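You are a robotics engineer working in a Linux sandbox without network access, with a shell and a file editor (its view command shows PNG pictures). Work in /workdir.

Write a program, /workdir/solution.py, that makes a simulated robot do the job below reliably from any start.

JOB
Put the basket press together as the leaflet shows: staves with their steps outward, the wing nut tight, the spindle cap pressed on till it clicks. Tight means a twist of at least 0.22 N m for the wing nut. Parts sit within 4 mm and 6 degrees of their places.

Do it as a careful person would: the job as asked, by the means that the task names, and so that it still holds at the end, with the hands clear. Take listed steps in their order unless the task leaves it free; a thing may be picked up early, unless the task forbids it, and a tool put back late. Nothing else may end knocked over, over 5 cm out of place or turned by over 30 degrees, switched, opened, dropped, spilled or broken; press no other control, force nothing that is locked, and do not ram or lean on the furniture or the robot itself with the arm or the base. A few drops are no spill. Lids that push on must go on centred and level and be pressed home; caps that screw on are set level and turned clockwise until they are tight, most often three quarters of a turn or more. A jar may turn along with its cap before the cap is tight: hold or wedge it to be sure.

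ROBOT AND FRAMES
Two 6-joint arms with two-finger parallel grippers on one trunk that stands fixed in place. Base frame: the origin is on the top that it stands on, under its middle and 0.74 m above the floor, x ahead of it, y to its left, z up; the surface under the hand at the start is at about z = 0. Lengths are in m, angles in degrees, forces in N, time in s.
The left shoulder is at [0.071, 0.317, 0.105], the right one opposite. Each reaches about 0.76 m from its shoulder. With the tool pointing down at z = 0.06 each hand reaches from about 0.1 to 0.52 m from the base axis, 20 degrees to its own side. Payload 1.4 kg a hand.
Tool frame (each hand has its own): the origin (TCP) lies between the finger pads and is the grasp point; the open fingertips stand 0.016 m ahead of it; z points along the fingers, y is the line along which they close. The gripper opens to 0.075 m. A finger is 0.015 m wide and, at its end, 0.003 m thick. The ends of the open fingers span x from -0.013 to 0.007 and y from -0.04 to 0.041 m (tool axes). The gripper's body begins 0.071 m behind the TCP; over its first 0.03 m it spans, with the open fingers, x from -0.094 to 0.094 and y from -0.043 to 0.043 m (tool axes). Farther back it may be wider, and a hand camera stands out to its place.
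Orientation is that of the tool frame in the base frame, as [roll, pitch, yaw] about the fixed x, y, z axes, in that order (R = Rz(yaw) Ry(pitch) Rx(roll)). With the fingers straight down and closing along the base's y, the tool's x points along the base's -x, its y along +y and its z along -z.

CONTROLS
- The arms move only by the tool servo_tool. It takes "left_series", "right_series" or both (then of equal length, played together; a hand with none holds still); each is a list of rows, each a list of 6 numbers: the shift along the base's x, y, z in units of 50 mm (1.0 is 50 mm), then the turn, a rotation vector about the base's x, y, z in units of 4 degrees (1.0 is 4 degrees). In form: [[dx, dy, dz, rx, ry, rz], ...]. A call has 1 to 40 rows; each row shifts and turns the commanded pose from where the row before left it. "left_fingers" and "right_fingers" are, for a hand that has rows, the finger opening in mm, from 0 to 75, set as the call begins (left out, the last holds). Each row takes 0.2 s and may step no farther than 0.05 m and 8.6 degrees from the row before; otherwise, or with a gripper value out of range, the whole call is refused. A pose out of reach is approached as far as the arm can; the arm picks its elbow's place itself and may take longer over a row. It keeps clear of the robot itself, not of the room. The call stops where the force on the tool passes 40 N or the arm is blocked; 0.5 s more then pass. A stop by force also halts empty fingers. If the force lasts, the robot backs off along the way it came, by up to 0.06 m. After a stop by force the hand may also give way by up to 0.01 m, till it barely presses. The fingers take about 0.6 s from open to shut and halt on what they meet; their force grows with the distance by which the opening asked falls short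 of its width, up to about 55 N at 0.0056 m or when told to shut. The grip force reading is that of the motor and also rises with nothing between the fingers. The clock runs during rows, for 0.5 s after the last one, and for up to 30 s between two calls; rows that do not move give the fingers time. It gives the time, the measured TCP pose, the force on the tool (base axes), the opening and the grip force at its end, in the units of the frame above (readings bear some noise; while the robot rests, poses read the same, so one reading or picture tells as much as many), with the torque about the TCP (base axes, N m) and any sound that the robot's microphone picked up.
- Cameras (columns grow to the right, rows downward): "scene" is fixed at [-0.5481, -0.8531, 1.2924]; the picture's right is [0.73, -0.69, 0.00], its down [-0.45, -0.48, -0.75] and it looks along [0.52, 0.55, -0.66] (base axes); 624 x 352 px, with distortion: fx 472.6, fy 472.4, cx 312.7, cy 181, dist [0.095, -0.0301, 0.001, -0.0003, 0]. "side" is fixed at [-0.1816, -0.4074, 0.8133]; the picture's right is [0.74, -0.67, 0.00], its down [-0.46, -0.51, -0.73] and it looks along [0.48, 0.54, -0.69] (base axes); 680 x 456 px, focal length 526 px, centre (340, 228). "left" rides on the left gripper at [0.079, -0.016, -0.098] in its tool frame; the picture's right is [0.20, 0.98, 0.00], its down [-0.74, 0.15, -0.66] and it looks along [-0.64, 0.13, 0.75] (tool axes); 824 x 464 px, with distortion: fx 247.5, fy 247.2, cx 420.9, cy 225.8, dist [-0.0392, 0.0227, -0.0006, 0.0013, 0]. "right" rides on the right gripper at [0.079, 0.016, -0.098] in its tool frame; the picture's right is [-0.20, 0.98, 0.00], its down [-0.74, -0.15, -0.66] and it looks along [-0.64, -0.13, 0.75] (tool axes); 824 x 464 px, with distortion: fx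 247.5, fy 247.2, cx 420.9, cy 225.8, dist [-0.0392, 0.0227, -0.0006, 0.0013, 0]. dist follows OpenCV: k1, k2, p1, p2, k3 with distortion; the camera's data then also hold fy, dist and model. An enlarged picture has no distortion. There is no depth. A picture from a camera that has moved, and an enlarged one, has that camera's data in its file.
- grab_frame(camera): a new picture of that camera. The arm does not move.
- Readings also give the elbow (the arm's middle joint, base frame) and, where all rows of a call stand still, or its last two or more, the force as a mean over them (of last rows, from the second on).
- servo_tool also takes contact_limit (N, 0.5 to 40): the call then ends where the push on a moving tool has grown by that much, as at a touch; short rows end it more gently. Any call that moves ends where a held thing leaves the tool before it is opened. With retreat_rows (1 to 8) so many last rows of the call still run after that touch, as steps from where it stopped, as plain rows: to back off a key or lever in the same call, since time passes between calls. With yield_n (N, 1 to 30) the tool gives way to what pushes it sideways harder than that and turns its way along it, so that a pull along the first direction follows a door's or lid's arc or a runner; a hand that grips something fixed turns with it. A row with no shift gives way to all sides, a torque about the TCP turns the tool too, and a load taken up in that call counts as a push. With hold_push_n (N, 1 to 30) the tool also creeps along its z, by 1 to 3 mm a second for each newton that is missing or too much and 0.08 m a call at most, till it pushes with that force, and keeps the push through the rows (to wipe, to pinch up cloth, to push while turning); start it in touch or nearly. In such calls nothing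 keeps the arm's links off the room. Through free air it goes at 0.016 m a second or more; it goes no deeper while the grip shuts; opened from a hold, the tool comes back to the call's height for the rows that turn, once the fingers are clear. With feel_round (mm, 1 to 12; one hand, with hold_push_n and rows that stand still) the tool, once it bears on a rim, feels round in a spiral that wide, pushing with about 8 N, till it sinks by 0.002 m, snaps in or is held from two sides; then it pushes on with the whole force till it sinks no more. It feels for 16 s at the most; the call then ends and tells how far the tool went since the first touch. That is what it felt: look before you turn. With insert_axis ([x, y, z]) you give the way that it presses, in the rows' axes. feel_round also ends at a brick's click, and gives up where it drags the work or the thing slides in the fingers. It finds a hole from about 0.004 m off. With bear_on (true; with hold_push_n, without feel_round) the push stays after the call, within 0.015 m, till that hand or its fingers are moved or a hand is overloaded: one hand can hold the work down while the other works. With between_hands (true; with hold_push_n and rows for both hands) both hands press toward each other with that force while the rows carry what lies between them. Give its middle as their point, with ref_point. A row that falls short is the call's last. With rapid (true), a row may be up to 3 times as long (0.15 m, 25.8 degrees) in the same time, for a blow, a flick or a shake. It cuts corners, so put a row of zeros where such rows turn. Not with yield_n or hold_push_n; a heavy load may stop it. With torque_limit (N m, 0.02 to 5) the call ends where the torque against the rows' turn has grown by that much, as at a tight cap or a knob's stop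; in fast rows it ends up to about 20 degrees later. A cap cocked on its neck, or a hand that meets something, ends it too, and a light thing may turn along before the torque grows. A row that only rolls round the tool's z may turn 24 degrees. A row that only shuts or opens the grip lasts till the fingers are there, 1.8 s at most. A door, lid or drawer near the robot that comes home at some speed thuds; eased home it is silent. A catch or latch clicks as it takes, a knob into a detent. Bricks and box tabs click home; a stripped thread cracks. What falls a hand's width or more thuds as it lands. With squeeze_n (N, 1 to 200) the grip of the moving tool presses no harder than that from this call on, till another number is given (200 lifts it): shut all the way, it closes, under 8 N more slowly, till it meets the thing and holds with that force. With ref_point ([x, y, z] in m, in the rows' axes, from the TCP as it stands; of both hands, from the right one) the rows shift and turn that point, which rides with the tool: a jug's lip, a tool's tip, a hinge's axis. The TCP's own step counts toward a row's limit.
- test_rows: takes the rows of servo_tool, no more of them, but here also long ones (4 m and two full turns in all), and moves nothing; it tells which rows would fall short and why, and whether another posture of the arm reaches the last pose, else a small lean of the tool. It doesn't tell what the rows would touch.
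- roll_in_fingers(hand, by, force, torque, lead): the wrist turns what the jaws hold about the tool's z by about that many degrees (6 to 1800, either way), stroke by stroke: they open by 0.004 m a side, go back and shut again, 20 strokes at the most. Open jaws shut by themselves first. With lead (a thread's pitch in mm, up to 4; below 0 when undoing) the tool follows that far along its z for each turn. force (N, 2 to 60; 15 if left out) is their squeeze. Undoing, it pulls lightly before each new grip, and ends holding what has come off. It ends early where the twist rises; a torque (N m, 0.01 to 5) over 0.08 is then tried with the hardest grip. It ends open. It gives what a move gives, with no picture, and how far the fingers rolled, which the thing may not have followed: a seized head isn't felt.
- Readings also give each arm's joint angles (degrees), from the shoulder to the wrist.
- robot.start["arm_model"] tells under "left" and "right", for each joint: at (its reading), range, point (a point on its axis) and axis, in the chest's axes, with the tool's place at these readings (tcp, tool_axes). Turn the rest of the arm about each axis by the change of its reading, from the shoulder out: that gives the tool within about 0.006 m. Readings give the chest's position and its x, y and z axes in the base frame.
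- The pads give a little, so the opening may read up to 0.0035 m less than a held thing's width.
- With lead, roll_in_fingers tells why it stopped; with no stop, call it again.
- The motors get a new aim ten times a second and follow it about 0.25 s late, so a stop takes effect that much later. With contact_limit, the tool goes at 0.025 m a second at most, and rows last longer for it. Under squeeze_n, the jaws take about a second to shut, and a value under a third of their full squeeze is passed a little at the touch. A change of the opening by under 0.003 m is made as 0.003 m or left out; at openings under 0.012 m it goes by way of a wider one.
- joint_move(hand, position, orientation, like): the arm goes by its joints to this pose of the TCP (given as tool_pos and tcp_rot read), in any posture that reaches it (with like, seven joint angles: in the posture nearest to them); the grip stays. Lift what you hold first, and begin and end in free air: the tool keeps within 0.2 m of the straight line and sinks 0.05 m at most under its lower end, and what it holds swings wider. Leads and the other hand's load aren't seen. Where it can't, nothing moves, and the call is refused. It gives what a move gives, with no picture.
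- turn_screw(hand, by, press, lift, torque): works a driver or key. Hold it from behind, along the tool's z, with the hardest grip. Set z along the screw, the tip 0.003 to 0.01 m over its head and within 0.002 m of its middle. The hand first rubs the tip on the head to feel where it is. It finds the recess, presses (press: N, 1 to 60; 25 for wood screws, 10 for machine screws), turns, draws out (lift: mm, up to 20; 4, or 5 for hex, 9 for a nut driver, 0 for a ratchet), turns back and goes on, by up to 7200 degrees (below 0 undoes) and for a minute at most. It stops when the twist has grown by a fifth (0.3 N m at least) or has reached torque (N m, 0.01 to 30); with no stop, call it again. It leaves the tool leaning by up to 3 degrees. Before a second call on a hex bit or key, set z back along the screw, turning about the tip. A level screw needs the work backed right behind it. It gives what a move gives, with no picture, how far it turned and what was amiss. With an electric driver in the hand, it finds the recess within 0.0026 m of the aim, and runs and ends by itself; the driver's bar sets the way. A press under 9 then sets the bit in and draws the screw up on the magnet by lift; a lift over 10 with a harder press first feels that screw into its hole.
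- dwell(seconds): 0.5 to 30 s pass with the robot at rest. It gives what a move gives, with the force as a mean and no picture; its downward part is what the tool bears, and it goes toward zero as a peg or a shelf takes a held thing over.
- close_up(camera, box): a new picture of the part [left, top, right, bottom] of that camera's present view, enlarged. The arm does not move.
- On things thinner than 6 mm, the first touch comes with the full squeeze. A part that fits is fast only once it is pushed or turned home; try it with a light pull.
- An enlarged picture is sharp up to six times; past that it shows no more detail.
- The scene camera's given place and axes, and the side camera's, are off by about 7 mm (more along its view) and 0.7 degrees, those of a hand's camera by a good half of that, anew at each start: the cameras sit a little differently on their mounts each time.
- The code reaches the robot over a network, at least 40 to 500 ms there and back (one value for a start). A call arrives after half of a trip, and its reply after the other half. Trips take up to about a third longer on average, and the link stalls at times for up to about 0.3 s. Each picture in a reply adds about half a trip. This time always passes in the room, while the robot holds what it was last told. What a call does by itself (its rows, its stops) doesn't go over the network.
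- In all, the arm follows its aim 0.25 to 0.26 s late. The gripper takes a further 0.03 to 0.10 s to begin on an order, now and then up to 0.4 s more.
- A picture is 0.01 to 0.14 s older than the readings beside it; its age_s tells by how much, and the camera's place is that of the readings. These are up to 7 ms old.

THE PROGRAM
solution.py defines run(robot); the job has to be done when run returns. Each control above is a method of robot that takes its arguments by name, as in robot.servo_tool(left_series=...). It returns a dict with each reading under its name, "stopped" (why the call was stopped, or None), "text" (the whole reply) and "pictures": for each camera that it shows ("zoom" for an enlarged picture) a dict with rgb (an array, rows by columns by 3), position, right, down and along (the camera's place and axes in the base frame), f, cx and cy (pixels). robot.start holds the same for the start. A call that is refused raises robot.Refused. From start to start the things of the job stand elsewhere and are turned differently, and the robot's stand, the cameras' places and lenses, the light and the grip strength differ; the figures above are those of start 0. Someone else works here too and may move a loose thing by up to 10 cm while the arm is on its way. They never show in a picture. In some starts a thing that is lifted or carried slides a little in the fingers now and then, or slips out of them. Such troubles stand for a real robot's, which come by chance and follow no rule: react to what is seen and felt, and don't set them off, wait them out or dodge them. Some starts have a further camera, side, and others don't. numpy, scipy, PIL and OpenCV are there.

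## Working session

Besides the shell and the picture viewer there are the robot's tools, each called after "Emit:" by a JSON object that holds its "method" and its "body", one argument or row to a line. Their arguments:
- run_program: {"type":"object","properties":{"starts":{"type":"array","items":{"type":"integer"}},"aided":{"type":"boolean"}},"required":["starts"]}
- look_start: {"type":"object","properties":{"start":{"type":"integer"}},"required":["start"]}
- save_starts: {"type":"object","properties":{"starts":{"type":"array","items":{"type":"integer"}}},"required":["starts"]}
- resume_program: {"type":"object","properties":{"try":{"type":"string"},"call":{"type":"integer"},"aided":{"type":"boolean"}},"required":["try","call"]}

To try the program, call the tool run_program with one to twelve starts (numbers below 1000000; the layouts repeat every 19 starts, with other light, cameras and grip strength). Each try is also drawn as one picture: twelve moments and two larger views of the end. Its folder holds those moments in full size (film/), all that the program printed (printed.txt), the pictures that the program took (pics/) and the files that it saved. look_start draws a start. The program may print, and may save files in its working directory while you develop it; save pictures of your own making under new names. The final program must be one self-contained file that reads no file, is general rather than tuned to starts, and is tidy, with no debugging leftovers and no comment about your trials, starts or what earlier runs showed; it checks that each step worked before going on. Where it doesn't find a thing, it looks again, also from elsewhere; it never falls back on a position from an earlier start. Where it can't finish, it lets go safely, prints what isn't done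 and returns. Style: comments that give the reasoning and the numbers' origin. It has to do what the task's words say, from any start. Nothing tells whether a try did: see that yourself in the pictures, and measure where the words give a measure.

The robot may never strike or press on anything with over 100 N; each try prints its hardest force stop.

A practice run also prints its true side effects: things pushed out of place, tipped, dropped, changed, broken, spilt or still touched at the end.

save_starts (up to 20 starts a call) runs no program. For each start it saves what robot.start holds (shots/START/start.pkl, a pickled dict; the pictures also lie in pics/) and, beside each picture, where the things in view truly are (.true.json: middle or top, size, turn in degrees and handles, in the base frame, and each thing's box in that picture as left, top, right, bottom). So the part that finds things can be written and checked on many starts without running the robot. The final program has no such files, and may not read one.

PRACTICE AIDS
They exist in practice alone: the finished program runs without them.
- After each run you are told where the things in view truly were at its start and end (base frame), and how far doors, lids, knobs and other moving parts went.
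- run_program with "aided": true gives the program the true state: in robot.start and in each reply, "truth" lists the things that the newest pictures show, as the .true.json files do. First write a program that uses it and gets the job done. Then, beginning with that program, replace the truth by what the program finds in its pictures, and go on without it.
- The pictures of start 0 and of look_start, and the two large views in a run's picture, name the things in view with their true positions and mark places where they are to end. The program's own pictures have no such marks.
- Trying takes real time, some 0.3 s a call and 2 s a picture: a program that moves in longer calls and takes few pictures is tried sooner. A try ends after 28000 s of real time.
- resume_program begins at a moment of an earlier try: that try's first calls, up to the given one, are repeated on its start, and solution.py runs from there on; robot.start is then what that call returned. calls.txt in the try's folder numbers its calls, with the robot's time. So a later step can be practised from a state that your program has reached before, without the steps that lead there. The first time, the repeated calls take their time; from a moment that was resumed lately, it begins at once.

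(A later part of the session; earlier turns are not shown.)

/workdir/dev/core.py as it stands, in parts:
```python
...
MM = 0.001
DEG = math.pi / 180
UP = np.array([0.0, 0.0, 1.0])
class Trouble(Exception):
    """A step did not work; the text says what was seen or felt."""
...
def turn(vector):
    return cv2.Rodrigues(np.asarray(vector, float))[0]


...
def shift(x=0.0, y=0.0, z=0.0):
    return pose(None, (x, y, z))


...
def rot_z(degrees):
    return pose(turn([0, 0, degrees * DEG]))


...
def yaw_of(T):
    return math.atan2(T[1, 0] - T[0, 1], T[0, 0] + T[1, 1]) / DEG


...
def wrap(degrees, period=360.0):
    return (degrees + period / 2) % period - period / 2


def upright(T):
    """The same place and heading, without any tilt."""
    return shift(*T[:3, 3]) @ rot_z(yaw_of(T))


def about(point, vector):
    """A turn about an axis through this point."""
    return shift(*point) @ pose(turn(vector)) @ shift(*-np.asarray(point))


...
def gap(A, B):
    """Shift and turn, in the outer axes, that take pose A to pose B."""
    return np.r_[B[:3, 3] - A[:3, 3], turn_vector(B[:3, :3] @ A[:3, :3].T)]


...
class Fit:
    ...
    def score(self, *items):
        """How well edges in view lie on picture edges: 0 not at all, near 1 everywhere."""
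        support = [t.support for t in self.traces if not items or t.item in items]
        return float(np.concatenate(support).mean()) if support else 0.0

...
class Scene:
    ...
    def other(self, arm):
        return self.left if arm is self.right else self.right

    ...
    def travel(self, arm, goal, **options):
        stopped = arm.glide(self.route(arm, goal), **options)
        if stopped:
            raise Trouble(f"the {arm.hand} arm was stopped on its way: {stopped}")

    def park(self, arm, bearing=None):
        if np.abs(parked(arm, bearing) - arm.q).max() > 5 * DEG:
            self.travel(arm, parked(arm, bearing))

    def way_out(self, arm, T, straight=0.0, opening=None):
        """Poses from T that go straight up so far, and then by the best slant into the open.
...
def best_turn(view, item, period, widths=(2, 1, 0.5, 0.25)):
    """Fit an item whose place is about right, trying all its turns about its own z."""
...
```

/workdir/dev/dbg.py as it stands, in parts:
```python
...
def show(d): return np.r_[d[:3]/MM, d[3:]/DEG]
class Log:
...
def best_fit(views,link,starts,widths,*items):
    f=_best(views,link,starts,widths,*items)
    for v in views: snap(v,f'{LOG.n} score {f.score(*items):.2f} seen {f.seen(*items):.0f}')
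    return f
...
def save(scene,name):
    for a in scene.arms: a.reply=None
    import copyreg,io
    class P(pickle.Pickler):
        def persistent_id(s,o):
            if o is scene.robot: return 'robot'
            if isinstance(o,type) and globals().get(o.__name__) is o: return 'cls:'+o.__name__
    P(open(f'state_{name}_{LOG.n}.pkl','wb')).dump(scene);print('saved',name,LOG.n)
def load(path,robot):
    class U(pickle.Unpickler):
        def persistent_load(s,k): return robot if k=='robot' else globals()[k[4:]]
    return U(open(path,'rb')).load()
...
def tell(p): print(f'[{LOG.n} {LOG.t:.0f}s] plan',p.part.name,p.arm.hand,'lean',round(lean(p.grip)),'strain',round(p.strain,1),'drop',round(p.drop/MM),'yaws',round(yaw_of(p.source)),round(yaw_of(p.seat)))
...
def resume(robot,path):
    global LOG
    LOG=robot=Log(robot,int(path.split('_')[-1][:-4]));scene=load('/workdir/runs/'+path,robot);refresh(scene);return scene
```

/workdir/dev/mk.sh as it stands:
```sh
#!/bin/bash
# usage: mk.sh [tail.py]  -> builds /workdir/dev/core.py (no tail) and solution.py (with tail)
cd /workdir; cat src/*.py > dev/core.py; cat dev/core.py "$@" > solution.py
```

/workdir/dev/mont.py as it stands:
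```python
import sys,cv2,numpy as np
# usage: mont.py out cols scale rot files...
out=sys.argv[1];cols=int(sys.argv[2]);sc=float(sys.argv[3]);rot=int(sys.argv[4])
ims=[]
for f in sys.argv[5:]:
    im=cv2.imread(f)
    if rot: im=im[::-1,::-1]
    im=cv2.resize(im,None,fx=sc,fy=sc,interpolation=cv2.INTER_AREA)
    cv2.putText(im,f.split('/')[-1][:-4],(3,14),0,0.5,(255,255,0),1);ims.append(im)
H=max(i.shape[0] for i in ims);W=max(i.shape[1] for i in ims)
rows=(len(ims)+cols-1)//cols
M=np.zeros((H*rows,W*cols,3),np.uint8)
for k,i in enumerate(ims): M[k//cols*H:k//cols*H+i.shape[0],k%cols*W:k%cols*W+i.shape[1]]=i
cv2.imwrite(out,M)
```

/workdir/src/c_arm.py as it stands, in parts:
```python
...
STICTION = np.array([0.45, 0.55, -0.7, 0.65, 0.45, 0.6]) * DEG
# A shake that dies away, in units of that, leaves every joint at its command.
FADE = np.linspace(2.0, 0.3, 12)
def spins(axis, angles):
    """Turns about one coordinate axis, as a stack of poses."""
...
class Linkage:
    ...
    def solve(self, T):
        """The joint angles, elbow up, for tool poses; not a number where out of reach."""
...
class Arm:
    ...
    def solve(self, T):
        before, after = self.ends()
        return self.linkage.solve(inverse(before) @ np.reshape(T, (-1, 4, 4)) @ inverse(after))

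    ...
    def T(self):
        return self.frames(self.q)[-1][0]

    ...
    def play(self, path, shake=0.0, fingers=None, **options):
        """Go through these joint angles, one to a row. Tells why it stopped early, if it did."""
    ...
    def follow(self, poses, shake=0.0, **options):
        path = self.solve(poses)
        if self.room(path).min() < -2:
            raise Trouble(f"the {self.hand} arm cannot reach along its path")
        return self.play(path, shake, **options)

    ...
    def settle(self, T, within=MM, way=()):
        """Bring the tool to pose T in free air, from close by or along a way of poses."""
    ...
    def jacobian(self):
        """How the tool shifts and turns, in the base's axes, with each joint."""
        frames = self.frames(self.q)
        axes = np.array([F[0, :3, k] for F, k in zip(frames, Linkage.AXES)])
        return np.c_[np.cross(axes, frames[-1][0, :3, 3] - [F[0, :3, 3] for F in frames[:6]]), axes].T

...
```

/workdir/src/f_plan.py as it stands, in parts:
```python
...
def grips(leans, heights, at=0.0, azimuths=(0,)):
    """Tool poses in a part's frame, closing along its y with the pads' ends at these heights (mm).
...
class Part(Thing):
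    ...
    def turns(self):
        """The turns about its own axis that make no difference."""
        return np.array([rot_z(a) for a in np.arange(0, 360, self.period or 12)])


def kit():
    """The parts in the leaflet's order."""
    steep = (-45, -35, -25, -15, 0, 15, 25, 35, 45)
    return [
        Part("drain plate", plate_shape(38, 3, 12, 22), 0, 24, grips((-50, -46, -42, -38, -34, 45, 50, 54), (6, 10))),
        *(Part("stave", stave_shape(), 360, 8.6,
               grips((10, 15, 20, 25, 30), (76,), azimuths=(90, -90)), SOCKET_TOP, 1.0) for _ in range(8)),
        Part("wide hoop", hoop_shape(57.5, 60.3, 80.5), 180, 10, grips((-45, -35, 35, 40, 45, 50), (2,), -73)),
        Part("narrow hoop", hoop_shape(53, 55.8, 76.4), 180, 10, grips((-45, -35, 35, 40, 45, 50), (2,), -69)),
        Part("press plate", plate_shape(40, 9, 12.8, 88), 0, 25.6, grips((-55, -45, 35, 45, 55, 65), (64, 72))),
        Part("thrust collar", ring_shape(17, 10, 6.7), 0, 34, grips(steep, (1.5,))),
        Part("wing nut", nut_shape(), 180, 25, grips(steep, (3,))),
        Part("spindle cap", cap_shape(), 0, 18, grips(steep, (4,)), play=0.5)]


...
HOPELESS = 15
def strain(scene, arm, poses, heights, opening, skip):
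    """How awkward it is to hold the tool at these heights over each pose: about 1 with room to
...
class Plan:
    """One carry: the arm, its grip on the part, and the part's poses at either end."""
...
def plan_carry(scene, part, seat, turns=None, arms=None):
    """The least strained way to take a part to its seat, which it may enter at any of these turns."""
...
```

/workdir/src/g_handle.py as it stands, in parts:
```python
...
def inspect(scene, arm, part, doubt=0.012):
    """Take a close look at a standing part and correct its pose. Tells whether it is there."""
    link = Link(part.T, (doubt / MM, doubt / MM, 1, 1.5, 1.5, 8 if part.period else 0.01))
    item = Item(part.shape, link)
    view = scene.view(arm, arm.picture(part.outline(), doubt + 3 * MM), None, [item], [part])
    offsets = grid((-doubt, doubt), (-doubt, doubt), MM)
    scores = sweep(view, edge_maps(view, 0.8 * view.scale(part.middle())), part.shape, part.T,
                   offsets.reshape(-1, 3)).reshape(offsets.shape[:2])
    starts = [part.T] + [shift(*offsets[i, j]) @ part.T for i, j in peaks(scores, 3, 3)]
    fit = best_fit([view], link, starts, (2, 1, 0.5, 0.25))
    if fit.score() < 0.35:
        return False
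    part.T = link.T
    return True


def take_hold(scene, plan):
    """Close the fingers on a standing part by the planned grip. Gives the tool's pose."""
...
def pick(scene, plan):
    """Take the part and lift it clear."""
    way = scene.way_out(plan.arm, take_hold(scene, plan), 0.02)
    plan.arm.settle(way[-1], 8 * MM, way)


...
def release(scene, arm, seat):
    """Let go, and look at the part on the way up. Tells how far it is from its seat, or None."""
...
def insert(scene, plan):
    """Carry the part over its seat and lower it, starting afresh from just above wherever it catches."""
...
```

Emit:
{"method": "resume_program", "body": {
  "try": "025_start0",
  "call": 965
}}

```text
start 0: the program ran to its end; ended at 2914 s after 290 calls; force stops 0; side effects: none; picture: runs/026_start0/film.png
truly, at the start (base frame, m): drain plate middle [0.245, -0.156, 0.011], turned -74.0 degrees; beech stave middle [0.415, 0.46, 0.053], turned 80.0 degrees; beech stave middle [0.405, 0.399, 0.053], turned 80.0 degrees; beech stave middle [0.394, 0.337, 0.053], turned 80.0 degrees; beech stave middle [0.384, 0.276, 0.053], turned 80.0 degrees; beech stave middle [0.491, 0.447, 0.053], turned -100.0 degrees; beech stave middle [0.48, 0.386, 0.053], turned -100.0 degrees; beech stave middle [0.47, 0.325, 0.053], turned -100.0 degrees; beech stave middle [0.46, 0.264, 0.053], turned -100.0 degrees; wide hoop middle [0.225, 0.007, 0.007], turned -78.0 degrees; narrow hoop middle [0.404, -0.023, 0.007], turned -82.0 degrees; press plate middle [0.478, -0.221, 0.044], turned -120.0 degrees; thrust collar middle [0.322, 0.299, 0.005], turned -67.0 degrees; wing nut middle [0.24, 0.42, 0.013], turned -96.0 degrees; spindle cap middle [0.337, 0.44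, 0.011], turned -69.0 degrees; tea light middle [0.41, -0.59, 0.028], turned 114.0 degrees
truly, at the end (base frame, m): drain plate middle [0.35, 0.15, 0.047], turned 89.0 degrees; beech stave middle [0.313, 0.187, 0.083], turned 45.0 degrees; beech stave middle [0.35, 0.203, 0.083], turned 0.0 degrees; beech stave middle [0.387, 0.187, 0.083], turned -45.0 degrees; beech stave middle [0.402, 0.15, 0.084], turned -90.0 degrees; beech stave middle [0.386, 0.114, 0.084], turned -135.0 degrees; beech stave middle [0.313, 0.114, 0.084], turned 135.0 degrees; beech stave middle [0.35, 0.099, 0.084], turned -180.0 degrees; beech stave middle [0.298, 0.15, 0.084], turned 90.0 degrees; wide hoop middle [0.349, 0.151, 0.075], turned -90.0 degrees; narrow hoop middle [0.35, 0.151, 0.111], turned -90.0 degrees; press plate middle [0.351, 0.15, 0.102], turned -37.0 degrees; thrust collar middle [0.351, 0.15, 0.151], turned -66.0 degrees; wing nut middle [0.35, 0.15, 0.169], turned 118.0 degrees; spindle cap middle [0.35, 0.15, 0.189], turned -134.0 degrees; tea light middle [0.31, -0.59, 0.028], turned 153.0 degrees
 -0.7  0.6]
  down 19.0 [-0.48 -1.25  3.96 -0.18 -0.45 -0.22] [-0.5 -1.3  3.4]
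  feel [-0.37 -0.83  5.38 -0.27 -0.75 -0.55] [0.4 0.3 3. ]
  feel [-0.24 -0.61  5.39 -0.45 -0.74 -0.43] [-0.1  0.3  1.7]
  feel [-0.01 -0.31  5.35 -0.35 -0.65 -0.49] [ 0.1 -1.2  3.1]
left 3.8735709164332555
saved capon 1235
cap [  0.35  -0.42 177.9   -0.32  -0.65  -0.71]
  look 0.72 0.63 hand [ 0.03  0.31 -0.03 -0.03  0.    0.  ] load [-0.09 -0.03  0.05 -0.03 -0.07  0.  ]
F 3 [-0.53 -0.39  0.11  0.02 -0.01 -0.4 ] [ 1.3 -0.5  2.7] [-0.02  0.01 -0.06]
K cap [ 0.09  0.76  0.58  1.08  0.12 -0.29] [ 0.01 -0.73 -1.04 -0.48 -0.02  0.03]
F 6 [-0.37  0.34 -0.21  0.04  0.09 -0.4 ] [ 0.5 -0.3  7.1] [ 0.02 -0.03  0.01]
K cap [-0.06  1.45  1.18  2.11  0.25 -0.4 ] [-0.   -2.21 -2.24 -0.56 -0.11 -0.02]
F 9 [-0.63 -0.4  -0.57  0.21  0.18 -0.32] [ 0.  -0.4  8.1] [-0.05 -0.07  0.  ]
K cap [ 0.15  1.94  2.    2.97  0.67 -0.17] [-0.13 -2.64 -2.54 -0.59 -0.03 -0.04]
F 12 [-0.86  0.45 -1.02  0.22  0.38 -0.13] [-0.2 -0.7 11.9] [ 0.03 -0.05 -0.04]
K cap [ 0.    2.62  2.61  3.87  0.83 -0.07] [-0.29 -3.78 -3.6  -0.73 -0.05  0.01]
F 15 [-1.37  0.56 -1.35  0.43  0.47 -0.35] [ 0.1  0.1 14.9] [-0.04 -0.08  0.01]
K cap [ 0.09  3.29  3.23  4.82  1.12 -0.24] [ 0.04 -4.8  -4.52 -0.91 -0.21 -0.02]
  [1242] text: heard: snap
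F 18 [-1.92  1.1  -2.48  0.65  0.85 -0.38] [-0.3 -1.3 17.6] [ 0.03 -0.22  0.07]
K cap [ 0.05  3.79  3.92  5.58  1.3  -0.29] [-0.38 -5.69 -5.44 -1.2  -0.15 -0.11]
F 21 [-2.19  1.53 -3.73  0.78  1.04 -0.64] [-0.3 -0.7 21. ] [-0.02 -0.18  0.01]
K cap [-0.    4.48  4.33  6.71  1.42 -0.58] [-0.26 -6.77 -6.37 -1.28 -0.19 -0.05]
F 24 [-2.25  1.92 -7.48  1.21  1.71 -0.51] [-0.4 -0.8 19.7] [-0.02 -0.22  0.  ]
K cap [-0.04  4.67  4.81  7.61  1.7  -0.48] [-0.32 -6.4  -5.97 -1.17 -0.17 -0.04]
F 27 [-3.03  1.   -7.98  1.28  1.71 -0.47] [-0.4 -0.7 23.2] [-0.02 -0.15  0.02]
K cap [ 0.22  5.38  5.33  8.68  2.09 -0.22] [-0.27 -7.44 -6.92 -1.27 -0.21 -0.05]
F 20 [-2.27  1.85 -2.9   0.66  0.95 -0.38] [ 0.4 -0.3 19.5] [ 0.02 -0.22 -0.01]
K cap [-0.05  4.35  4.17  6.29  1.38 -0.37] [-0.05 -6.27 -6.01 -1.32 -0.33  0.01]
F 10 [-0.89  0.13 -1.82  0.33  0.37 -0.39] [ 0.5 -0.6 10. ] [ 0.05 -0.15  0.  ]
K cap [ 0.08  2.16  1.99  3.36  0.7  -0.28] [-0.1  -3.2  -3.2  -0.83 -0.18 -0.  ]
F 0 [-0.5  -0.07 -1.25  0.03  0.19 -0.3 ] [-1.2  0.7 -2.9] [-0.06 -0.06 -0.02]
K cap [-0.01  0.   -0.27  0.12 -0.19 -0.26] [-0.01  0.71  1.02  0.41  0.06  0.02]
[-0.   -0.    0.   -0.    0.01  0.  ]
```

```bash
cd /workdir; grep -v '^$' runs/026_start0/printed.txt | awk '/insp|width|text|saved|plan|grip|look|error|down/ {print; next} /turn/ {if ($NF>0.09) print} /K nut/ {print}' | cut -c1-150 | head -120
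```

```text
insp True [ -1.22  -1.06 159.15   0.04  -0.18 -98.52] 2353.8
width 57.3 first -11.698439711347362
  turn -61.7 [ 0.52  1.51  0.61  0.32 -0.12  0.92] [ 0.3  0.5 -0.7] 0.11
insp True [  -1.89   -2.07  158.26   -1.12   -0.32 -155.33] 2391.5
width 23.4 first 21.488711197339313
  turn -38.5 [-0.03  2.35  2.24  0.11 -0.13  1.42] [-1.4  0.5  0.8] 0.13
insp True [ -2.38  -2.26 158.66   0.15  -0.16 111.2 ] 2438.6
width 57.3 first 18.02404272621888
insp True [ -2.26  -2.19 157.92  -0.23   0.82  26.99] 2483.3
width 23.4 first 23.81473612864321
  turn -26.2 [0.3  1.69 1.67 0.45 0.09 1.28] [-0.3 -0.5  2.2] 0.11
insp True [ -2.64  -2.35 157.77  -0.21  -0.32 -68.72] 2534.2
width 57.3 first 18.10420303513483
insp True [  -2.08   -1.96  157.12   -1.     -0.42 -152.85] 2585.5
width 23.4 first 23.973310114785363
insp True [ -2.97  -2.58 157.05  -0.21   0.32 110.54] 2632.6
width 57.3 first 17.368815788017912
  turn -12.6 [-0.1   2.26  0.74  0.07  0.06  1.33] [-0.9 -0.4  1. ] 0.1
insp True [ -2.09  -2.27 156.99  -0.5    0.71  27.17] 2680.8
width 23.4 first 23.993233180653277
insp True [ -3.07  -2.42 156.58  -0.46  -0.3  -69.71] 2730.9
width 57.3 first 17.108550506965145
  turn 7.1 [-0.94  1.54  1.76  0.11  0.15  1.46] [-0.7 -1.1  1.4] 0.14
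  turn 2.1 [-1.05  1.6   1.61 -0.21 -0.14  2.11] [-1.3 -2.   0.5] 0.5
K nut [ 0.26 -0.1   0.52 -1.17  1.21  2.27] [-0.31 -0.08 -0.16 -0.05 -0.08 -0.33]
  turn -0.4 [-0.98  1.61  1.54 -0.32  0.    2.83] [-2.4 -2.6  3. ] 0.56
K nut [ 0.32 -0.32  0.78 -1.52  1.53  3.04] [-0.62 -0.93 -0.97 -0.21  0.04 -0.45]
  turn -2.9 [-1.02  1.56  1.55 -0.45  0.04  2.9 ] [-2.1 -0.5  2.6] 0.47
K nut [ 0.3  -0.23  0.7  -1.41  1.51  3.09] [-0.04 -0.95 -0.7  -0.01 -0.13 -0.38]
  turn -5.4 [-1.23  1.47  1.46 -0.67 -0.18  3.77] [-1.6 -2.2  0.5] 0.76
K nut [ 0.54 -0.11  0.5  -1.28  2.17  4.02] [-0.16 -0.17 -0.2  -0.08 -0.1  -0.6 ]
  turn -7.9 [-0.73  1.66  1.43 -1.    0.01  3.75] [-2.1 -0.8  1.9] 0.62
K nut [ 0.24 -0.04  0.43 -1.08  1.72  3.9 ] [ 0.03 -0.64 -0.41  0.1  -0.08 -0.53]
  turn -10.4 [-0.56  2.04  1.29 -0.85 -0.03  3.22] [-1.5 -1.9  2.8] 0.56
K nut [ 0.13  0.13  0.2  -0.74  1.5   3.2 ] [-0.26 -0.79 -0.9  -0.2   0.03 -0.5 ]
  turn -12.9 [ 0.54  1.86  1.25 -0.74 -0.27  2.78] [ 0.6 -0.2  0.6] 0.41
K nut [ 0.06  0.18  0.01 -0.22  1.41  2.6 ] [ 0.45 -0.12 -0.31 -0.18 -0.26 -0.33]
  turn -15.4 [ 0.67  1.66  1.13 -0.24 -0.09  2.59] [-1.5  0.8  0.2] 0.39
K nut [ 0.22 -0.15  0.38 -0.56  1.65  2.35] [ 0.38 -0.21  0.21  0.31 -0.24 -0.29]
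  turn -17.9 [0.26 2.27 0.96 0.06 0.02 2.01] [-1.3  0.5  1.5] 0.17
K nut [ 0.13 -0.08  0.35 -0.63  1.39  1.66] [ 0.1  -0.72 -0.45 -0.04  0.01 -0.24]
  turn -35.4 [-21.22  14.59  -0.     2.29   3.54   1.31] [-7.5  4.3  5.9] 0.1
  turn -37.9 [-20.72  15.16   0.03   2.56   3.58   1.6 ] [-7.1  4.5  7.3] 0.11
  turn -40.4 [-20.29  16.49   0.03   2.66   3.36   1.98] [-7.   5.3  4.9] 0.11
  turn -42.9 [-19.58  17.49  -0.16   2.89   3.31   2.17] [-6.3  5.   5.7] 0.1
  turn -62.9 [-13.54  23.69  -0.44   4.29   2.3    3.97] [-4.9  7.4  6.5] 0.12
  turn -70.0 [-10.68  25.05  -0.47   5.16   2.22   3.97] [-3.1  8.2  4.2] 0.11
insp True [  -1.78   -1.71  156.01    1.18   -0.68 -160.58] 2804.3
saved tight 1208
[1208 2811s] plan spindle cap left lean 25 strain 1.0 drop 0 yaws 60 -3
  gripped spindle cap 16.5 [ 0.39  0.18 -0.27  0.   -0.07 -0.22]
  look 0.74 0.57 hand [-0.75  0.79 -1.36 -0.11 -0.11  0.02] load [ 0.77  0.04 -0.64  0.51 -1.    0.  ]
  error [ -2.02  -1.41 -24.11   0.07   1.63   0.  ]
  look 0.74 0.63 hand [ 0.02  0.14 -0.02 -0.01  0.    0.  ] load [-0.17 -0.05  0.01 -0.15  0.43 -0.  ]
  error [ 0.91  0.02  1.72  0.16 -0.62  0.  ]
  look 0.72 0.65 hand [ 0.04  0.46 -0.04 -0.02  0.    0.  ] load [-0.07  0.01  0.11  0.1  -0.48  0.  ]
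  error [ 0.67 -0.87 -0.17 -0.07  0.38 -0.  ]
  look 0.72 0.67 hand [ 0.07 -0.07 -0.05  0.03  0.   -0.  ] load [ 0.08  0.01 -0.06 -0.08  0.21 -0.  ]
  error [-0.26  0.32  0.27  0.03 -0.25  0.  ]
saved capover 1229
  down 8.0 [-0.37 -0.2  -2.21  0.07  0.14 -0.26] [-0.8  0.2 -0.5]
  down 16.0 [-0.54 -0.75  1.04  0.13 -0.06 -0.11] [-0.3 -0.7  0.6]
  down 19.0 [-0.48 -1.25  3.96 -0.18 -0.45 -0.22] [-0.5 -1.3  3.4]
saved capon 1235
  look 0.72 0.63 hand [ 0.03  0.31 -0.03 -0.03  0.    0.  ] load [-0.09 -0.03  0.05 -0.03 -0.07  0.  ]
  [1242] text: heard: snap
```

View /workdir/runs/026_start0/film.png

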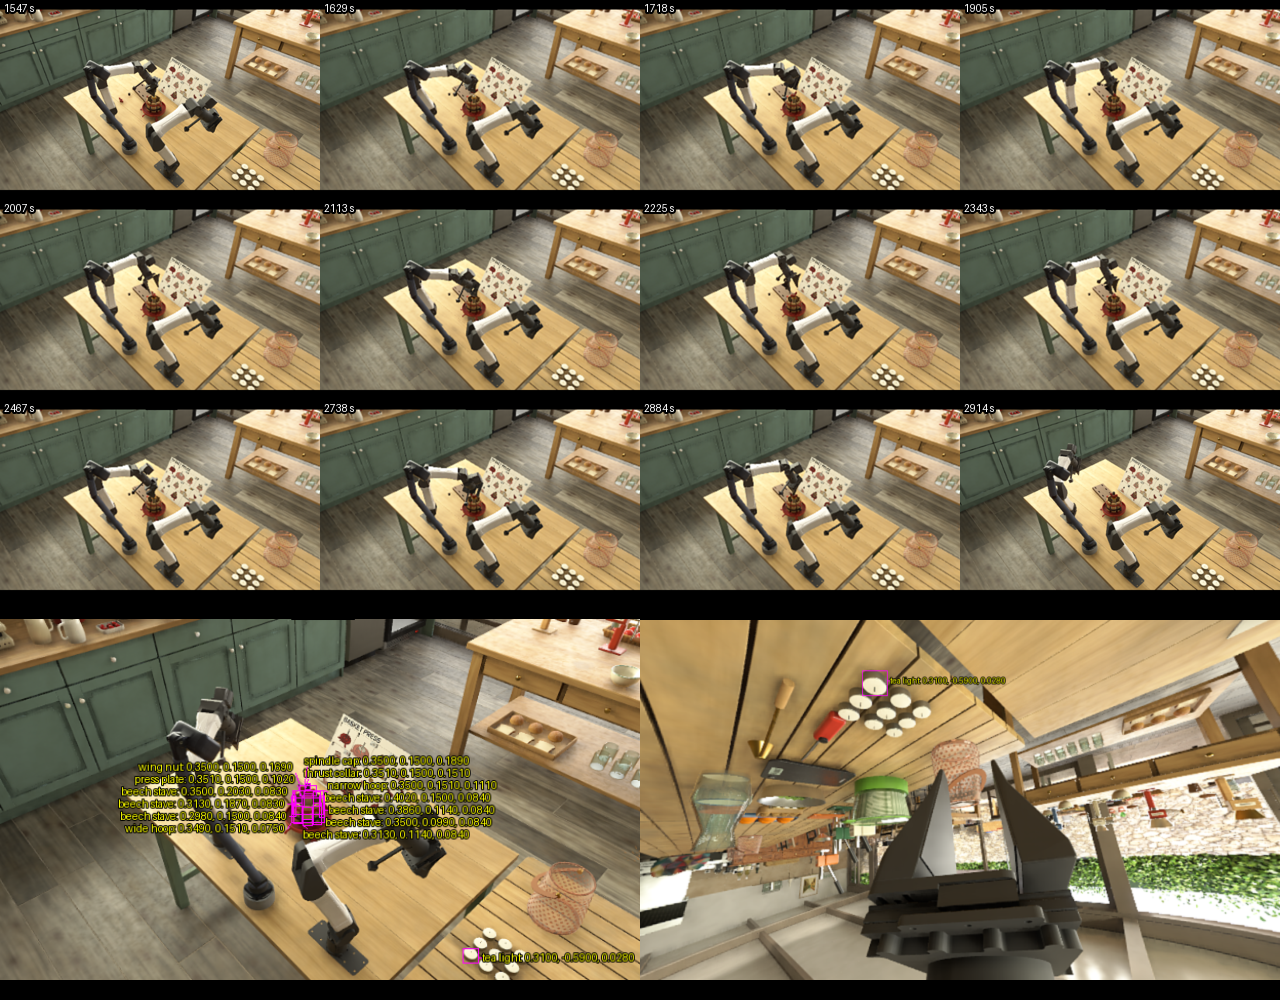

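```bash
cd /workdir/runs/026_start0; ls | head -50; grep -v '^$' printed.txt | awk '/first 17.108/ {f=1} f && /turn/ {print}' | cut -c1-110 | sed -n '10,22p'; python3 ../../dev/mont.py /workdir/pics/m.png 3 0.5 0 v008.jpg v009.jpg v010.jpg $(ls v*.jpg | tail -3)
```

```text
calls.txt
film
film.png
pics
printed.txt
solution.py
state_capon_1235.pkl
state_capover_1229.pkl
state_tight_1208.pkl
v001.jpg
v002.jpg
v003.jpg
v004.jpg
v005.jpg
v006.jpg
v007.jpg
v008.jpg
v009.jpg
v010.jpg
v011.jpg
v012.jpg
v013.jpg
v014.jpg
v015.jpg
v016.jpg
v017.jpg
v018.jpg
v019.jpg
v020.jpg
v021.jpg
v022.jpg
  turn -15.4 [ 0.67  1.66  1.13 -0.24 -0.09  2.59] [-1.5  0.8  0.2] 0.39
  turn -17.9 [0.26 2.27 0.96 0.06 0.02 2.01] [-1.3  0.5  1.5] 0.17
  turn -20.4 [-3.45 11.76 -1.63  2.88  0.54  0.97] [ 0.8  2.5 -0.4] -0.27
  turn -22.9 [-4.25 10.39 -1.38  1.69  1.17  1.97] [-0.6  4.   3.5] -0.17
  turn -25.4 [-4.54 10.68 -1.35  1.41  1.16  2.6 ] [-0.2  2.5  0.4] -0.07
  turn -27.9 [-4.73 10.86 -1.31  1.4   1.28  2.96] [-1.1  4.2  1.5] -0.02
  turn -30.4 [-5.11 11.17 -1.4   1.43  1.39  3.02] [-0.7  4.  -0.1] -0.01
  turn -32.9 [-5.19 11.77 -1.17  1.73  1.25  2.74] [-2.7  4.8  3.8] -0.09
  turn -35.4 [-21.22  14.59  -0.     2.29   3.54   1.31] [-7.5  4.3  5.9] 0.1
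  turn -37.9 [-20.72  15.16   0.03   2.56   3.58   1.6 ] [-7.1  4.5  7.3] 0.11
  turn -40.4 [-20.29  16.49   0.03   2.66   3.36   1.98] [-7.   5.3  4.9] 0.11
  turn -42.9 [-19.58  17.49  -0.16   2.89   3.31   2.17] [-6.3  5.   5.7] 0.1
  turn -45.4 [-18.91  18.31  -0.01   2.87   3.08   2.28] [-5.5  5.9  6.3] 0.03
```

View /workdir/pics/m.png

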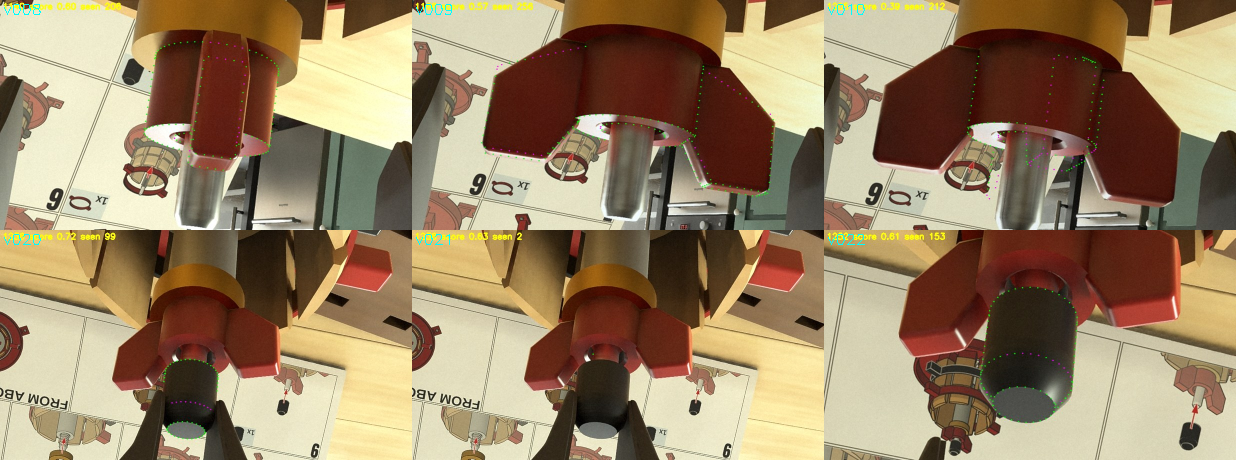

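```bash
cd /workdir; cat > src/h_fasten.py <<'E'


# ---------------------------------------------------------------------------
# The wing nut and the cap.
# ---------------------------------------------------------------------------

# The wrist cannot stand upright over the spindle, so the leaning hand circles it.
HEADINGS = np.arange(0, 360, 5)


def circling_strain(scene, arm, nut, grip, openings):
    """The strain of holding the nut by this grip, at each heading about the spindle."""
    poses = shift(*nut.T[:3, 3]) @ spins(2, HEADINGS * DEG) @ grip
    return np.max([strain(scene, arm, poses, (0,), opening, [nut])[:, 0] for opening in openings], axis=0)


def worst_ahead(costs, degrees):
    """For each heading, the worst cost met on turning clockwise so far."""
    return np.max([np.roll(costs, k) for k in range(degrees // 5 + 1)], axis=0)


def wind(arm, nut, degrees, step, limit):
    """Turn the gripped nut clockwise in steps, until the twist passes the limit (N m).

    Gives the degrees turned and the twists that were read.
    """
    top, done, twists = shift(z=-1.5 * MM) @ arm.T, 0, []
    while done < degrees and not (twists and twists[-1] > limit):
        angles = np.minimum(done + step * np.array([0.5, 1, 1, 1]), degrees)
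        if arm.follow([about(nut.T[:3, 3], -UP * a * DEG) @ top for a in angles], np.r_[1, 1, 1, 0]):
            raise Trouble("the hand was stopped while turning the wing nut")
        done = angles[-1]
        twists.append(arm.torque[2] + np.cross(arm.T[:3, 3] - nut.T[:3, 3], arm.force)[2])
    arm.follow([arm.T] * 3, np.r_[1, 1, 0])
    print("  wind", round(done), np.array(twists), round(arm.opening / MM, 1))
    return done, twists


def run_down(scene, nut):
    """Spin the nut down till it meets the collar, by quarter turns: by its hub and its wing tips in turn."""
    options = [(worst_ahead(circling_strain(scene, arm, nut, grip, (0.025, 0.075)), 110), arm, grip)
               for arm in scene.arms for grip in grips((35, 40, 45), (7,))]
    costs, arm, grip = min(options, key=lambda option: option[0].min())
    if costs.min() > HOPELESS:
        raise Trouble("no hand can circle the wing nut")
    last = HEADINGS[costs.argmin()] - 105
    hold = lambda heading: shift(*nut.T[:3, 3]) @ rot_z(heading) @ grip
    next_heading = lambda: last + 12 + (yaw_of(nut.T) - last - 12) % 90
    scene.park(scene.other(arm))
    # Wide open, the fingers pass round the wings with 9 mm to spare.
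    arm.grip(0.075)
    heading, idle = next_heading(), [0.08]
    way = scene.way_out(arm, hold(heading), 0.008)[::-1]
    scene.travel(arm, arm.solve(way[0])[0])
    arm.follow(way)
    # The thread is some 10 mm long with a pitch of 1.5 mm: 27 quarter turns.
    for _ in range(36):
        if not inspect(scene, arm, nut, 5 * MM):
            raise Trouble("the wing nut is not on the spindle")
        first = heading + wrap(yaw_of(nut.T) - heading, 90)
        first = first if abs(first - heading) < 8 else next_heading()
        arm.settle(hold(first), 1.5 * MM, [hold(h) for h in np.linspace(heading, first, 1 + int(abs(first - heading) / 5))])
        arm.grip(0)
        # Wing tips slip from the pads at some 0.5 N m, so this grip ends at the first resistance.
        limit = np.median(idle) + 0.2
        turned, twists = wind(arm, nut, first - last, 10, limit)
        arm.grip(0.075)
        nut.T, idle = nut.T @ rot_z(-turned), idle + twists
        if twists[-1] > limit:
            break
        heading = next_heading()
        arm.follow([hold(h) for h in np.linspace(last, heading, 16)])
    inspect(scene, arm, nut, 5 * MM)
    arm.follow(scene.way_out(arm, arm.T, 0.008))
    return np.median(idle)


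def tighten(scene, nut, idle):
    """Take the nut by its hub, where the wings catch on the fingers if it slips, and twist it.

    Tells whether it stood the twist.
    """
    plans = []
    for arm in scene.arms:
        for lean in (35, 45, 55):
            costs = circling_strain(scene, arm, nut, grips((lean,), (5,))[0], (0.025, 0.041))
            for source in upright(nut.T) @ nut.turns():
                for skew in (-20, -10, 0, 10, 20):
                    # The wings catch once the hand is 30 degrees ahead of the nut.
                    cost = worst_ahead(costs, 40 + skew)[round((yaw_of(source) + skew) / 5) % len(HEADINGS)]
                    grip = grips((lean,), (5,), azimuths=(skew,))[0]
                    plans.append((Plan(cost + abs(skew + 10) / 50, arm, nut, grip, source, source, 0), 38 + skew))
    plan, degrees = min(plans, key=lambda pair: pair[0].strain)
    if plan.strain > HOPELESS:
        raise Trouble("no hand can take the wing nut by its hub")
    arm = plan.arm
    nut.T = take_hold(scene, plan) @ arm.held[1]
    # Twice the 0.22 N m that is asked for, since the twist is only reckoned from the motors.
    turned, twists = wind(arm, nut, degrees, 2, idle + TIGHT)
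    release(scene, arm, nut.T @ rot_z(-min(turned, 5)))
    return twists[-1] > idle + TIGHT


TIGHT = 0.45


def screw_nut(scene, nut):
    for _ in range(4):
        if tighten(scene, nut, run_down(scene, nut)):
            return
    raise Trouble("the wing nut does not get tight")


def press_home(arm):
    """Push the held part straight down, harder and harder. Tells whether it clicked."""
    q, lever = arm.q, (arm.T @ arm.held[1])[:3, 3] - arm.T[:3, 3]
    # Each joint leads by just what its spring needs, so that the hand neither tips nor strays.
    lead = arm.jacobian().T @ np.r_[-UP, np.cross(lever, -UP)] / STIFFNESS
    clicked, force = False, 0
    # Push fits take up to 25 N; the robot stops by itself at 40.
    while not clicked and force < 38 and arm.force[2] < 32:
        force += 3
        if arm.play([q + lead * force] * 4, np.r_[1, 1, 1, 0]):
            break
        clicked = any(sound in arm.reply["text"] for sound in ("snap", "click"))
        print("  press", force, arm.force, clicked)
    arm.play(q + np.outer(np.linspace(force + 2, 0, 8), lead))
    return clicked
E
python3 - <<'E'
import re
p='/workdir/src/c_arm.py';s=open(p).read()
s=s.replace('''# A shake that dies away''','''# The joints' springs, in N m to the radian.
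STIFFNESS = np.array([80, 80, 80, 10, 10, 10])
# A shake that dies away''');open(p,'w').write(s)
p='/workdir/src/f_plan.py';s=open(p).read()
s=s.replace('''grips(steep, (4,)), play=0.5)''','''grips((15, 20, 25, 30), (7,)), play=0.5)''');open(p,'w').write(s)
p='/workdir/src/g_handle.py';s=open(p).read()
s=s.replace('''    fit = best_fit([view], link, starts, (2, 1, 0.5, 0.25))
    if fit.score() < 0.35:
        return False
''','''    fit = best_fit([view], link, starts, (2, 1, 0.5, 0.25))
    if part.period == 180 and fit.score() < 0.47:
        # A round middle fits passably at any turn.
        link.weight[5, 5] = 1
        fit = best_turn(view, item, part.period)
    if fit.score() < 0.35:
        return False
''');open(p,'w').write(s)
E
cat > dev/e14.py <<'E'
def run(robot):
    global TIGHT
    scene=resume(robot,'026_start0/state_tight_1208.pkl');P=scene.press.T;nut=scene.parts[13]
    scene.right.command=scene.right.reading;nut.T=nut.T@rot_z(90)
    try:
        screw_nut(scene,nut);print('nut',show(gap(P,nut.T)),LOG.t);save(scene,'tight')
        for TIGHT in(.45,.8,1.3):
            print(tighten(scene,nut,.08),'nut',show(gap(P,nut.T)),LOG.t)
        cap=scene.parts[14]
        plan=plan_carry(scene,cap,P@shift(z=.1785));tell(plan);pick(scene,plan);insert(scene,plan)
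        print(press_home(plan.arm),[k for k in LOG.last if not k.startswith(('left','right'))])
        print(release(scene,plan.arm,plan.seat));scene.park(plan.arm)
    except Trouble: pass
    print('\n'*40)
E
dev/mk.sh dev/dbg.py dev/e14.py
```

```text
(no output)
```

Emit:
{"method": "resume_program", "body": {
  "try": "026_start0",
  "call": 1208
}}

```text
start 0: the program ran to its end; ended at 3144 s after 162 calls; force stops 0; side effects: none; picture: runs/027_start0/film.png
truly, at the start (base frame, m): drain plate middle [0.245, -0.156, 0.011], turned -74.0 degrees; beech stave middle [0.415, 0.46, 0.053], turned 80.0 degrees; beech stave middle [0.405, 0.399, 0.053], turned 80.0 degrees; beech stave middle [0.394, 0.337, 0.053], turned 80.0 degrees; beech stave middle [0.384, 0.276, 0.053], turned 80.0 degrees; beech stave middle [0.491, 0.447, 0.053], turned -100.0 degrees; beech stave middle [0.48, 0.386, 0.053], turned -100.0 degrees; beech stave middle [0.47, 0.325, 0.053], turned -100.0 degrees; beech stave middle [0.46, 0.264, 0.053], turned -100.0 degrees; wide hoop middle [0.225, 0.007, 0.007], turned -78.0 degrees; narrow hoop middle [0.404, -0.023, 0.007], turned -82.0 degrees; press plate middle [0.478, -0.221, 0.044], turned -120.0 degrees; thrust collar middle [0.322, 0.299, 0.005], turned -67.0 degrees; wing nut middle [0.24, 0.42, 0.013], turned -96.0 degrees; spindle cap middle [0.337, 0.44, 0.011], turned -69.0 degrees; tea light middle [0.41, -0.59, 0.028], turned 114.0 degrees
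truly, at the end (base frame, m): drain plate middle [0.35, 0.15, 0.047], turned 89.0 degrees; beech stave middle [0.313, 0.187, 0.083], turned 45.0 degrees; beech stave middle [0.35, 0.203, 0.083], turned 0.0 degrees; beech stave middle [0.387, 0.187, 0.083], turned -45.0 degrees; beech stave middle [0.402, 0.15, 0.084], turned -90.0 degrees; beech stave middle [0.386, 0.114, 0.084], turned -135.0 degrees; beech stave middle [0.313, 0.114, 0.084], turned 135.0 degrees; beech stave middle [0.35, 0.099, 0.084], turned -180.0 degrees; beech stave middle [0.298, 0.15, 0.084], turned 90.0 degrees; wide hoop middle [0.349, 0.151, 0.075], turned -90.0 degrees; narrow hoop middle [0.35, 0.151, 0.111], turned -90.0 degrees; press plate middle [0.351, 0.15, 0.102], turned -37.0 degrees; thrust collar middle [0.351, 0.15, 0.151], turned -66.0 degrees; wing nut middle [0.35, 0.15, 0.168], turned 88.0 degrees; spindle cap middle [0.35, 0.15, 0.189], turned 160.0 degrees; tea light middle [0.31, -0.59, 0.028], turned 153.0 degrees
  wind 30 [0.16 0.24 0.29] 57.3
  gripped wing nut 23.7 [ 0.71 -0.59 -1.91 -0.27 -0.   -0.21]
  wind 16 [0.33 0.31 0.31 0.18 0.1  0.22 0.49 0.91] 24.0
nut [  0.56  -2.5  157.01  -1.16   0.09  95.3 ] 2901.3
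saved tight 1251
  gripped wing nut 23.7 [-0.51 -0.14  0.37  0.2   0.05  0.12]
  wind 18 [0.25 0.3  0.31 0.07 0.11 0.03 0.18 0.38 0.75] 23.7
True nut [  0.46  -1.95 156.91  -0.83  -0.65  95.03] 2949.9
  gripped wing nut 23.7 [-1.04  0.3   0.83 -0.11  0.14  0.17]
  wind 20 [0.27 0.38 0.21 0.11 0.13 0.12 0.06 0.28 0.47 0.92] 23.7
True nut [  0.5   -1.78 156.75  -0.89  -0.44  94.49] 2999.9
  gripped wing nut 23.7 [-0.74  0.49  0.59  0.16  0.13  0.13]
  wind 28 [ 0.26  0.32  0.36  0.15  0.22  0.09 -0.02  0.28  0.59  0.94  1.    1.26  1.29  1.11] 23.7
False nut [  0.71  -1.61 156.77  -0.71   0.12  88.06] 3059.4
[1333 3059s] plan spindle cap left lean 30 strain 1.0 drop 0 yaws 72 -63
  gripped spindle cap 16.5 [-0.98 -0.03 -0.3   0.01  0.    0.01]
  look 0.76 0.65 hand [-1.24  1.42 -1.2  -0.21 -0.21  0.04] load [ 2.14  0.04 -0.87  0.25  0.04  0.  ]
  error [ -2.94  -2.66 -22.51   0.05   0.55   0.  ]
  look 0.74 0.64 hand [ 0.03  1.03 -0.05 -0.08 -0.    0.01] load [-0.03 -0.02 -0.01  0.02  0.07  0.  ]
  error [ 1.61 -0.73  2.28 -0.24 -0.45 -0.  ]
  look 0.74 0.57 hand [ 0.1   1.51 -0.12 -0.13  0.01  0.02] load [-0.17 -0.05  0.06 -0.03 -0.01 -0.  ]
  error [ 0.43 -0.21  0.02  0.03 -0.09  0.  ]
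  down 8.0 [ 1.23  0.72 -0.77  0.09 -0.14  0.26] [-0.5 -0.5 -0.3]
  down 16.0 [ 0.16 -0.06  0.78 -0.07 -0.24 -0.05] [-0.3 -0.1 -1. ]
  down 18.1 [ 0.65  0.03  2.9  -0.25 -0.55  0.04] [-0.6 -0.6  0.7]
  left -0.7
  press 3 [0.7 0.  2.8] False
  press 6 [1.2 0.  5. ] False
  press 9 [-0.3 -0.5  8.1] False
  press 12 [-0.4 -0.1 11.5] False
  press 15 [ 0.4  0.  14. ] False
  [1362] text: heard: snap
  press 18 [ 0.2  0.1 16.4] True
True ['stopped', 'text', 'time_s', 'chest position', 'chest axes', 'stops so far', 'pictures']
[-0. -0. -0. -0. -0. -0.]
```

```bash
cd /workdir; grep -v '^$' runs/027_start0/printed.txt | cut -c1-220 | head -70
```

```text
  wind 30 [0.16 0.24 0.29] 57.3
  gripped wing nut 23.7 [ 0.71 -0.59 -1.91 -0.27 -0.   -0.21]
  wind 16 [0.33 0.31 0.31 0.18 0.1  0.22 0.49 0.91] 24.0
nut [  0.56  -2.5  157.01  -1.16   0.09  95.3 ] 2901.3
saved tight 1251
  gripped wing nut 23.7 [-0.51 -0.14  0.37  0.2   0.05  0.12]
  wind 18 [0.25 0.3  0.31 0.07 0.11 0.03 0.18 0.38 0.75] 23.7
True nut [  0.46  -1.95 156.91  -0.83  -0.65  95.03] 2949.9
  gripped wing nut 23.7 [-1.04  0.3   0.83 -0.11  0.14  0.17]
  wind 20 [0.27 0.38 0.21 0.11 0.13 0.12 0.06 0.28 0.47 0.92] 23.7
True nut [  0.5   -1.78 156.75  -0.89  -0.44  94.49] 2999.9
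  gripped wing nut 23.7 [-0.74  0.49  0.59  0.16  0.13  0.13]
  wind 28 [ 0.26  0.32  0.36  0.15  0.22  0.09 -0.02  0.28  0.59  0.94  1.    1.26  1.29  1.11] 23.7
False nut [  0.71  -1.61 156.77  -0.71   0.12  88.06] 3059.4
[1333 3059s] plan spindle cap left lean 30 strain 1.0 drop 0 yaws 72 -63
  gripped spindle cap 16.5 [-0.98 -0.03 -0.3   0.01  0.    0.01]
  look 0.76 0.65 hand [-1.24  1.42 -1.2  -0.21 -0.21  0.04] load [ 2.14  0.04 -0.87  0.25  0.04  0.  ]
  error [ -2.94  -2.66 -22.51   0.05   0.55   0.  ]
  look 0.74 0.64 hand [ 0.03  1.03 -0.05 -0.08 -0.    0.01] load [-0.03 -0.02 -0.01  0.02  0.07  0.  ]
  error [ 1.61 -0.73  2.28 -0.24 -0.45 -0.  ]
  look 0.74 0.57 hand [ 0.1   1.51 -0.12 -0.13  0.01  0.02] load [-0.17 -0.05  0.06 -0.03 -0.01 -0.  ]
  error [ 0.43 -0.21  0.02  0.03 -0.09  0.  ]
  down 8.0 [ 1.23  0.72 -0.77  0.09 -0.14  0.26] [-0.5 -0.5 -0.3]
  down 16.0 [ 0.16 -0.06  0.78 -0.07 -0.24 -0.05] [-0.3 -0.1 -1. ]
  down 18.1 [ 0.65  0.03  2.9  -0.25 -0.55  0.04] [-0.6 -0.6  0.7]
  left -0.7
  press 3 [0.7 0.  2.8] False
  press 6 [1.2 0.  5. ] False
  press 9 [-0.3 -0.5  8.1] False
  press 12 [-0.4 -0.1 11.5] False
  press 15 [ 0.4  0.  14. ] False
  [1362] text: heard: snap
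  press 18 [ 0.2  0.1 16.4] True
True ['stopped', 'text', 'time_s', 'chest position', 'chest axes', 'stops so far', 'pictures']
[-0. -0. -0. -0. -0. -0.]
```

```bash
cd /workdir; cat dev/lay.py; python3 - <<'E'
import json,glob
for s in range(19):
    th={}
    for f in glob.glob(f'shots/{s}/pics/*.true.json'):
        for t in json.load(open(f))['things']: th[(t['name'],tuple(t['centre']))]=t
    kit=('beech stave','drain plate','wide hoop','narrow hoop','press plate','thrust collar','wing nut','spindle cap')
    print(s,sum(k[0] in kit for k in th),[(k[0],k[1][:2]) for k in th if k[0] not in kit], len(glob.glob(f'shots/{s}/pics/*.png')))
E
```

```text
from off import *
import json
def layout(s):
    st=pickle.load(open(f'/workdir/shots/{s}/start.pkl','rb'));r=Fake();r.start=st;sc=Scene(r)
    th={}
    for f in glob.glob(f'/workdir/shots/{s}/pics/*.true.json'):
        for t in json.load(open(f))['things']: th[(t['name'],tuple(t['centre']))]=t
    sc.press=Thing('press',press_shape(),shift(.35,.15));sc.things.append(sc.press)
    parts=kit();S=[t for t in th.values() if t['name']=='beech stave']
    c=np.mean([t['centre'] for t in S],0)
    for p in parts:
        if p.name=='stave':
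            t=S.pop();a=t['yaw']+90;p.T=shift(*t['centre'][:2],.006)@rot_z(a)@shift(-4.25*MM)
            assert p.T[:2,0]@(p.T[:2,3]-c[:2])>0
        else:
            t=[t for t in th.values() if t['name']==p.name][0];p.T=shift(*t['centre'][:2])@rot_z(t['yaw'])
    sc.rack=Thing('rack',rack_shape(),shift(*c[:2])@rot_z(a+90));sc.things+=parts+[sc.rack]
    for arm in sc.arms: arm.reading=arm.command=np.array([35*np.sign(arm.linkage.foot[1]),-25,80,88,0,0])*DEG
    return sc,parts
def lean(G): return -math.degrees(math.asin(np.clip(G[2,0],-1,1)))
0 15 [('tea light', (0.41, -0.59))] 4
1 15 [('stave holder', (0.364, 0.463))] 4
2 15 [('tea light', (0.41, -0.59))] 4
3 15 [('tea light', (0.41, -0.59))] 4
4 15 [('tea light', (0.41, -0.59))] 4
5 15 [('tea light', (0.41, -0.59))] 4
6 15 [('tea light', (0.41, -0.59))] 4
7 15 [('tea light', (0.41, -0.59))] 4
8 15 [('stave holder', (0.405, 0.46))] 4
9 15 [('stave holder', (0.348, 0.464))] 4
10 15 [('tea light', (0.41, -0.59))] 4
11 15 [('tea light', (0.41, -0.59))] 4
12 15 [('tea light', (0.41, -0.59))] 4
13 0 [] 0
14 15 [('stave holder', (0.395, 0.464))] 4
15 15 [('tea light', (0.41, -0.59))] 4
16 15 [('tea light', (0.41, -0.59))] 4
17 15 [('stave holder', (0.379, 0.415))] 4
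18 15 [('tea light', (0.41, -0.59))] 4
```

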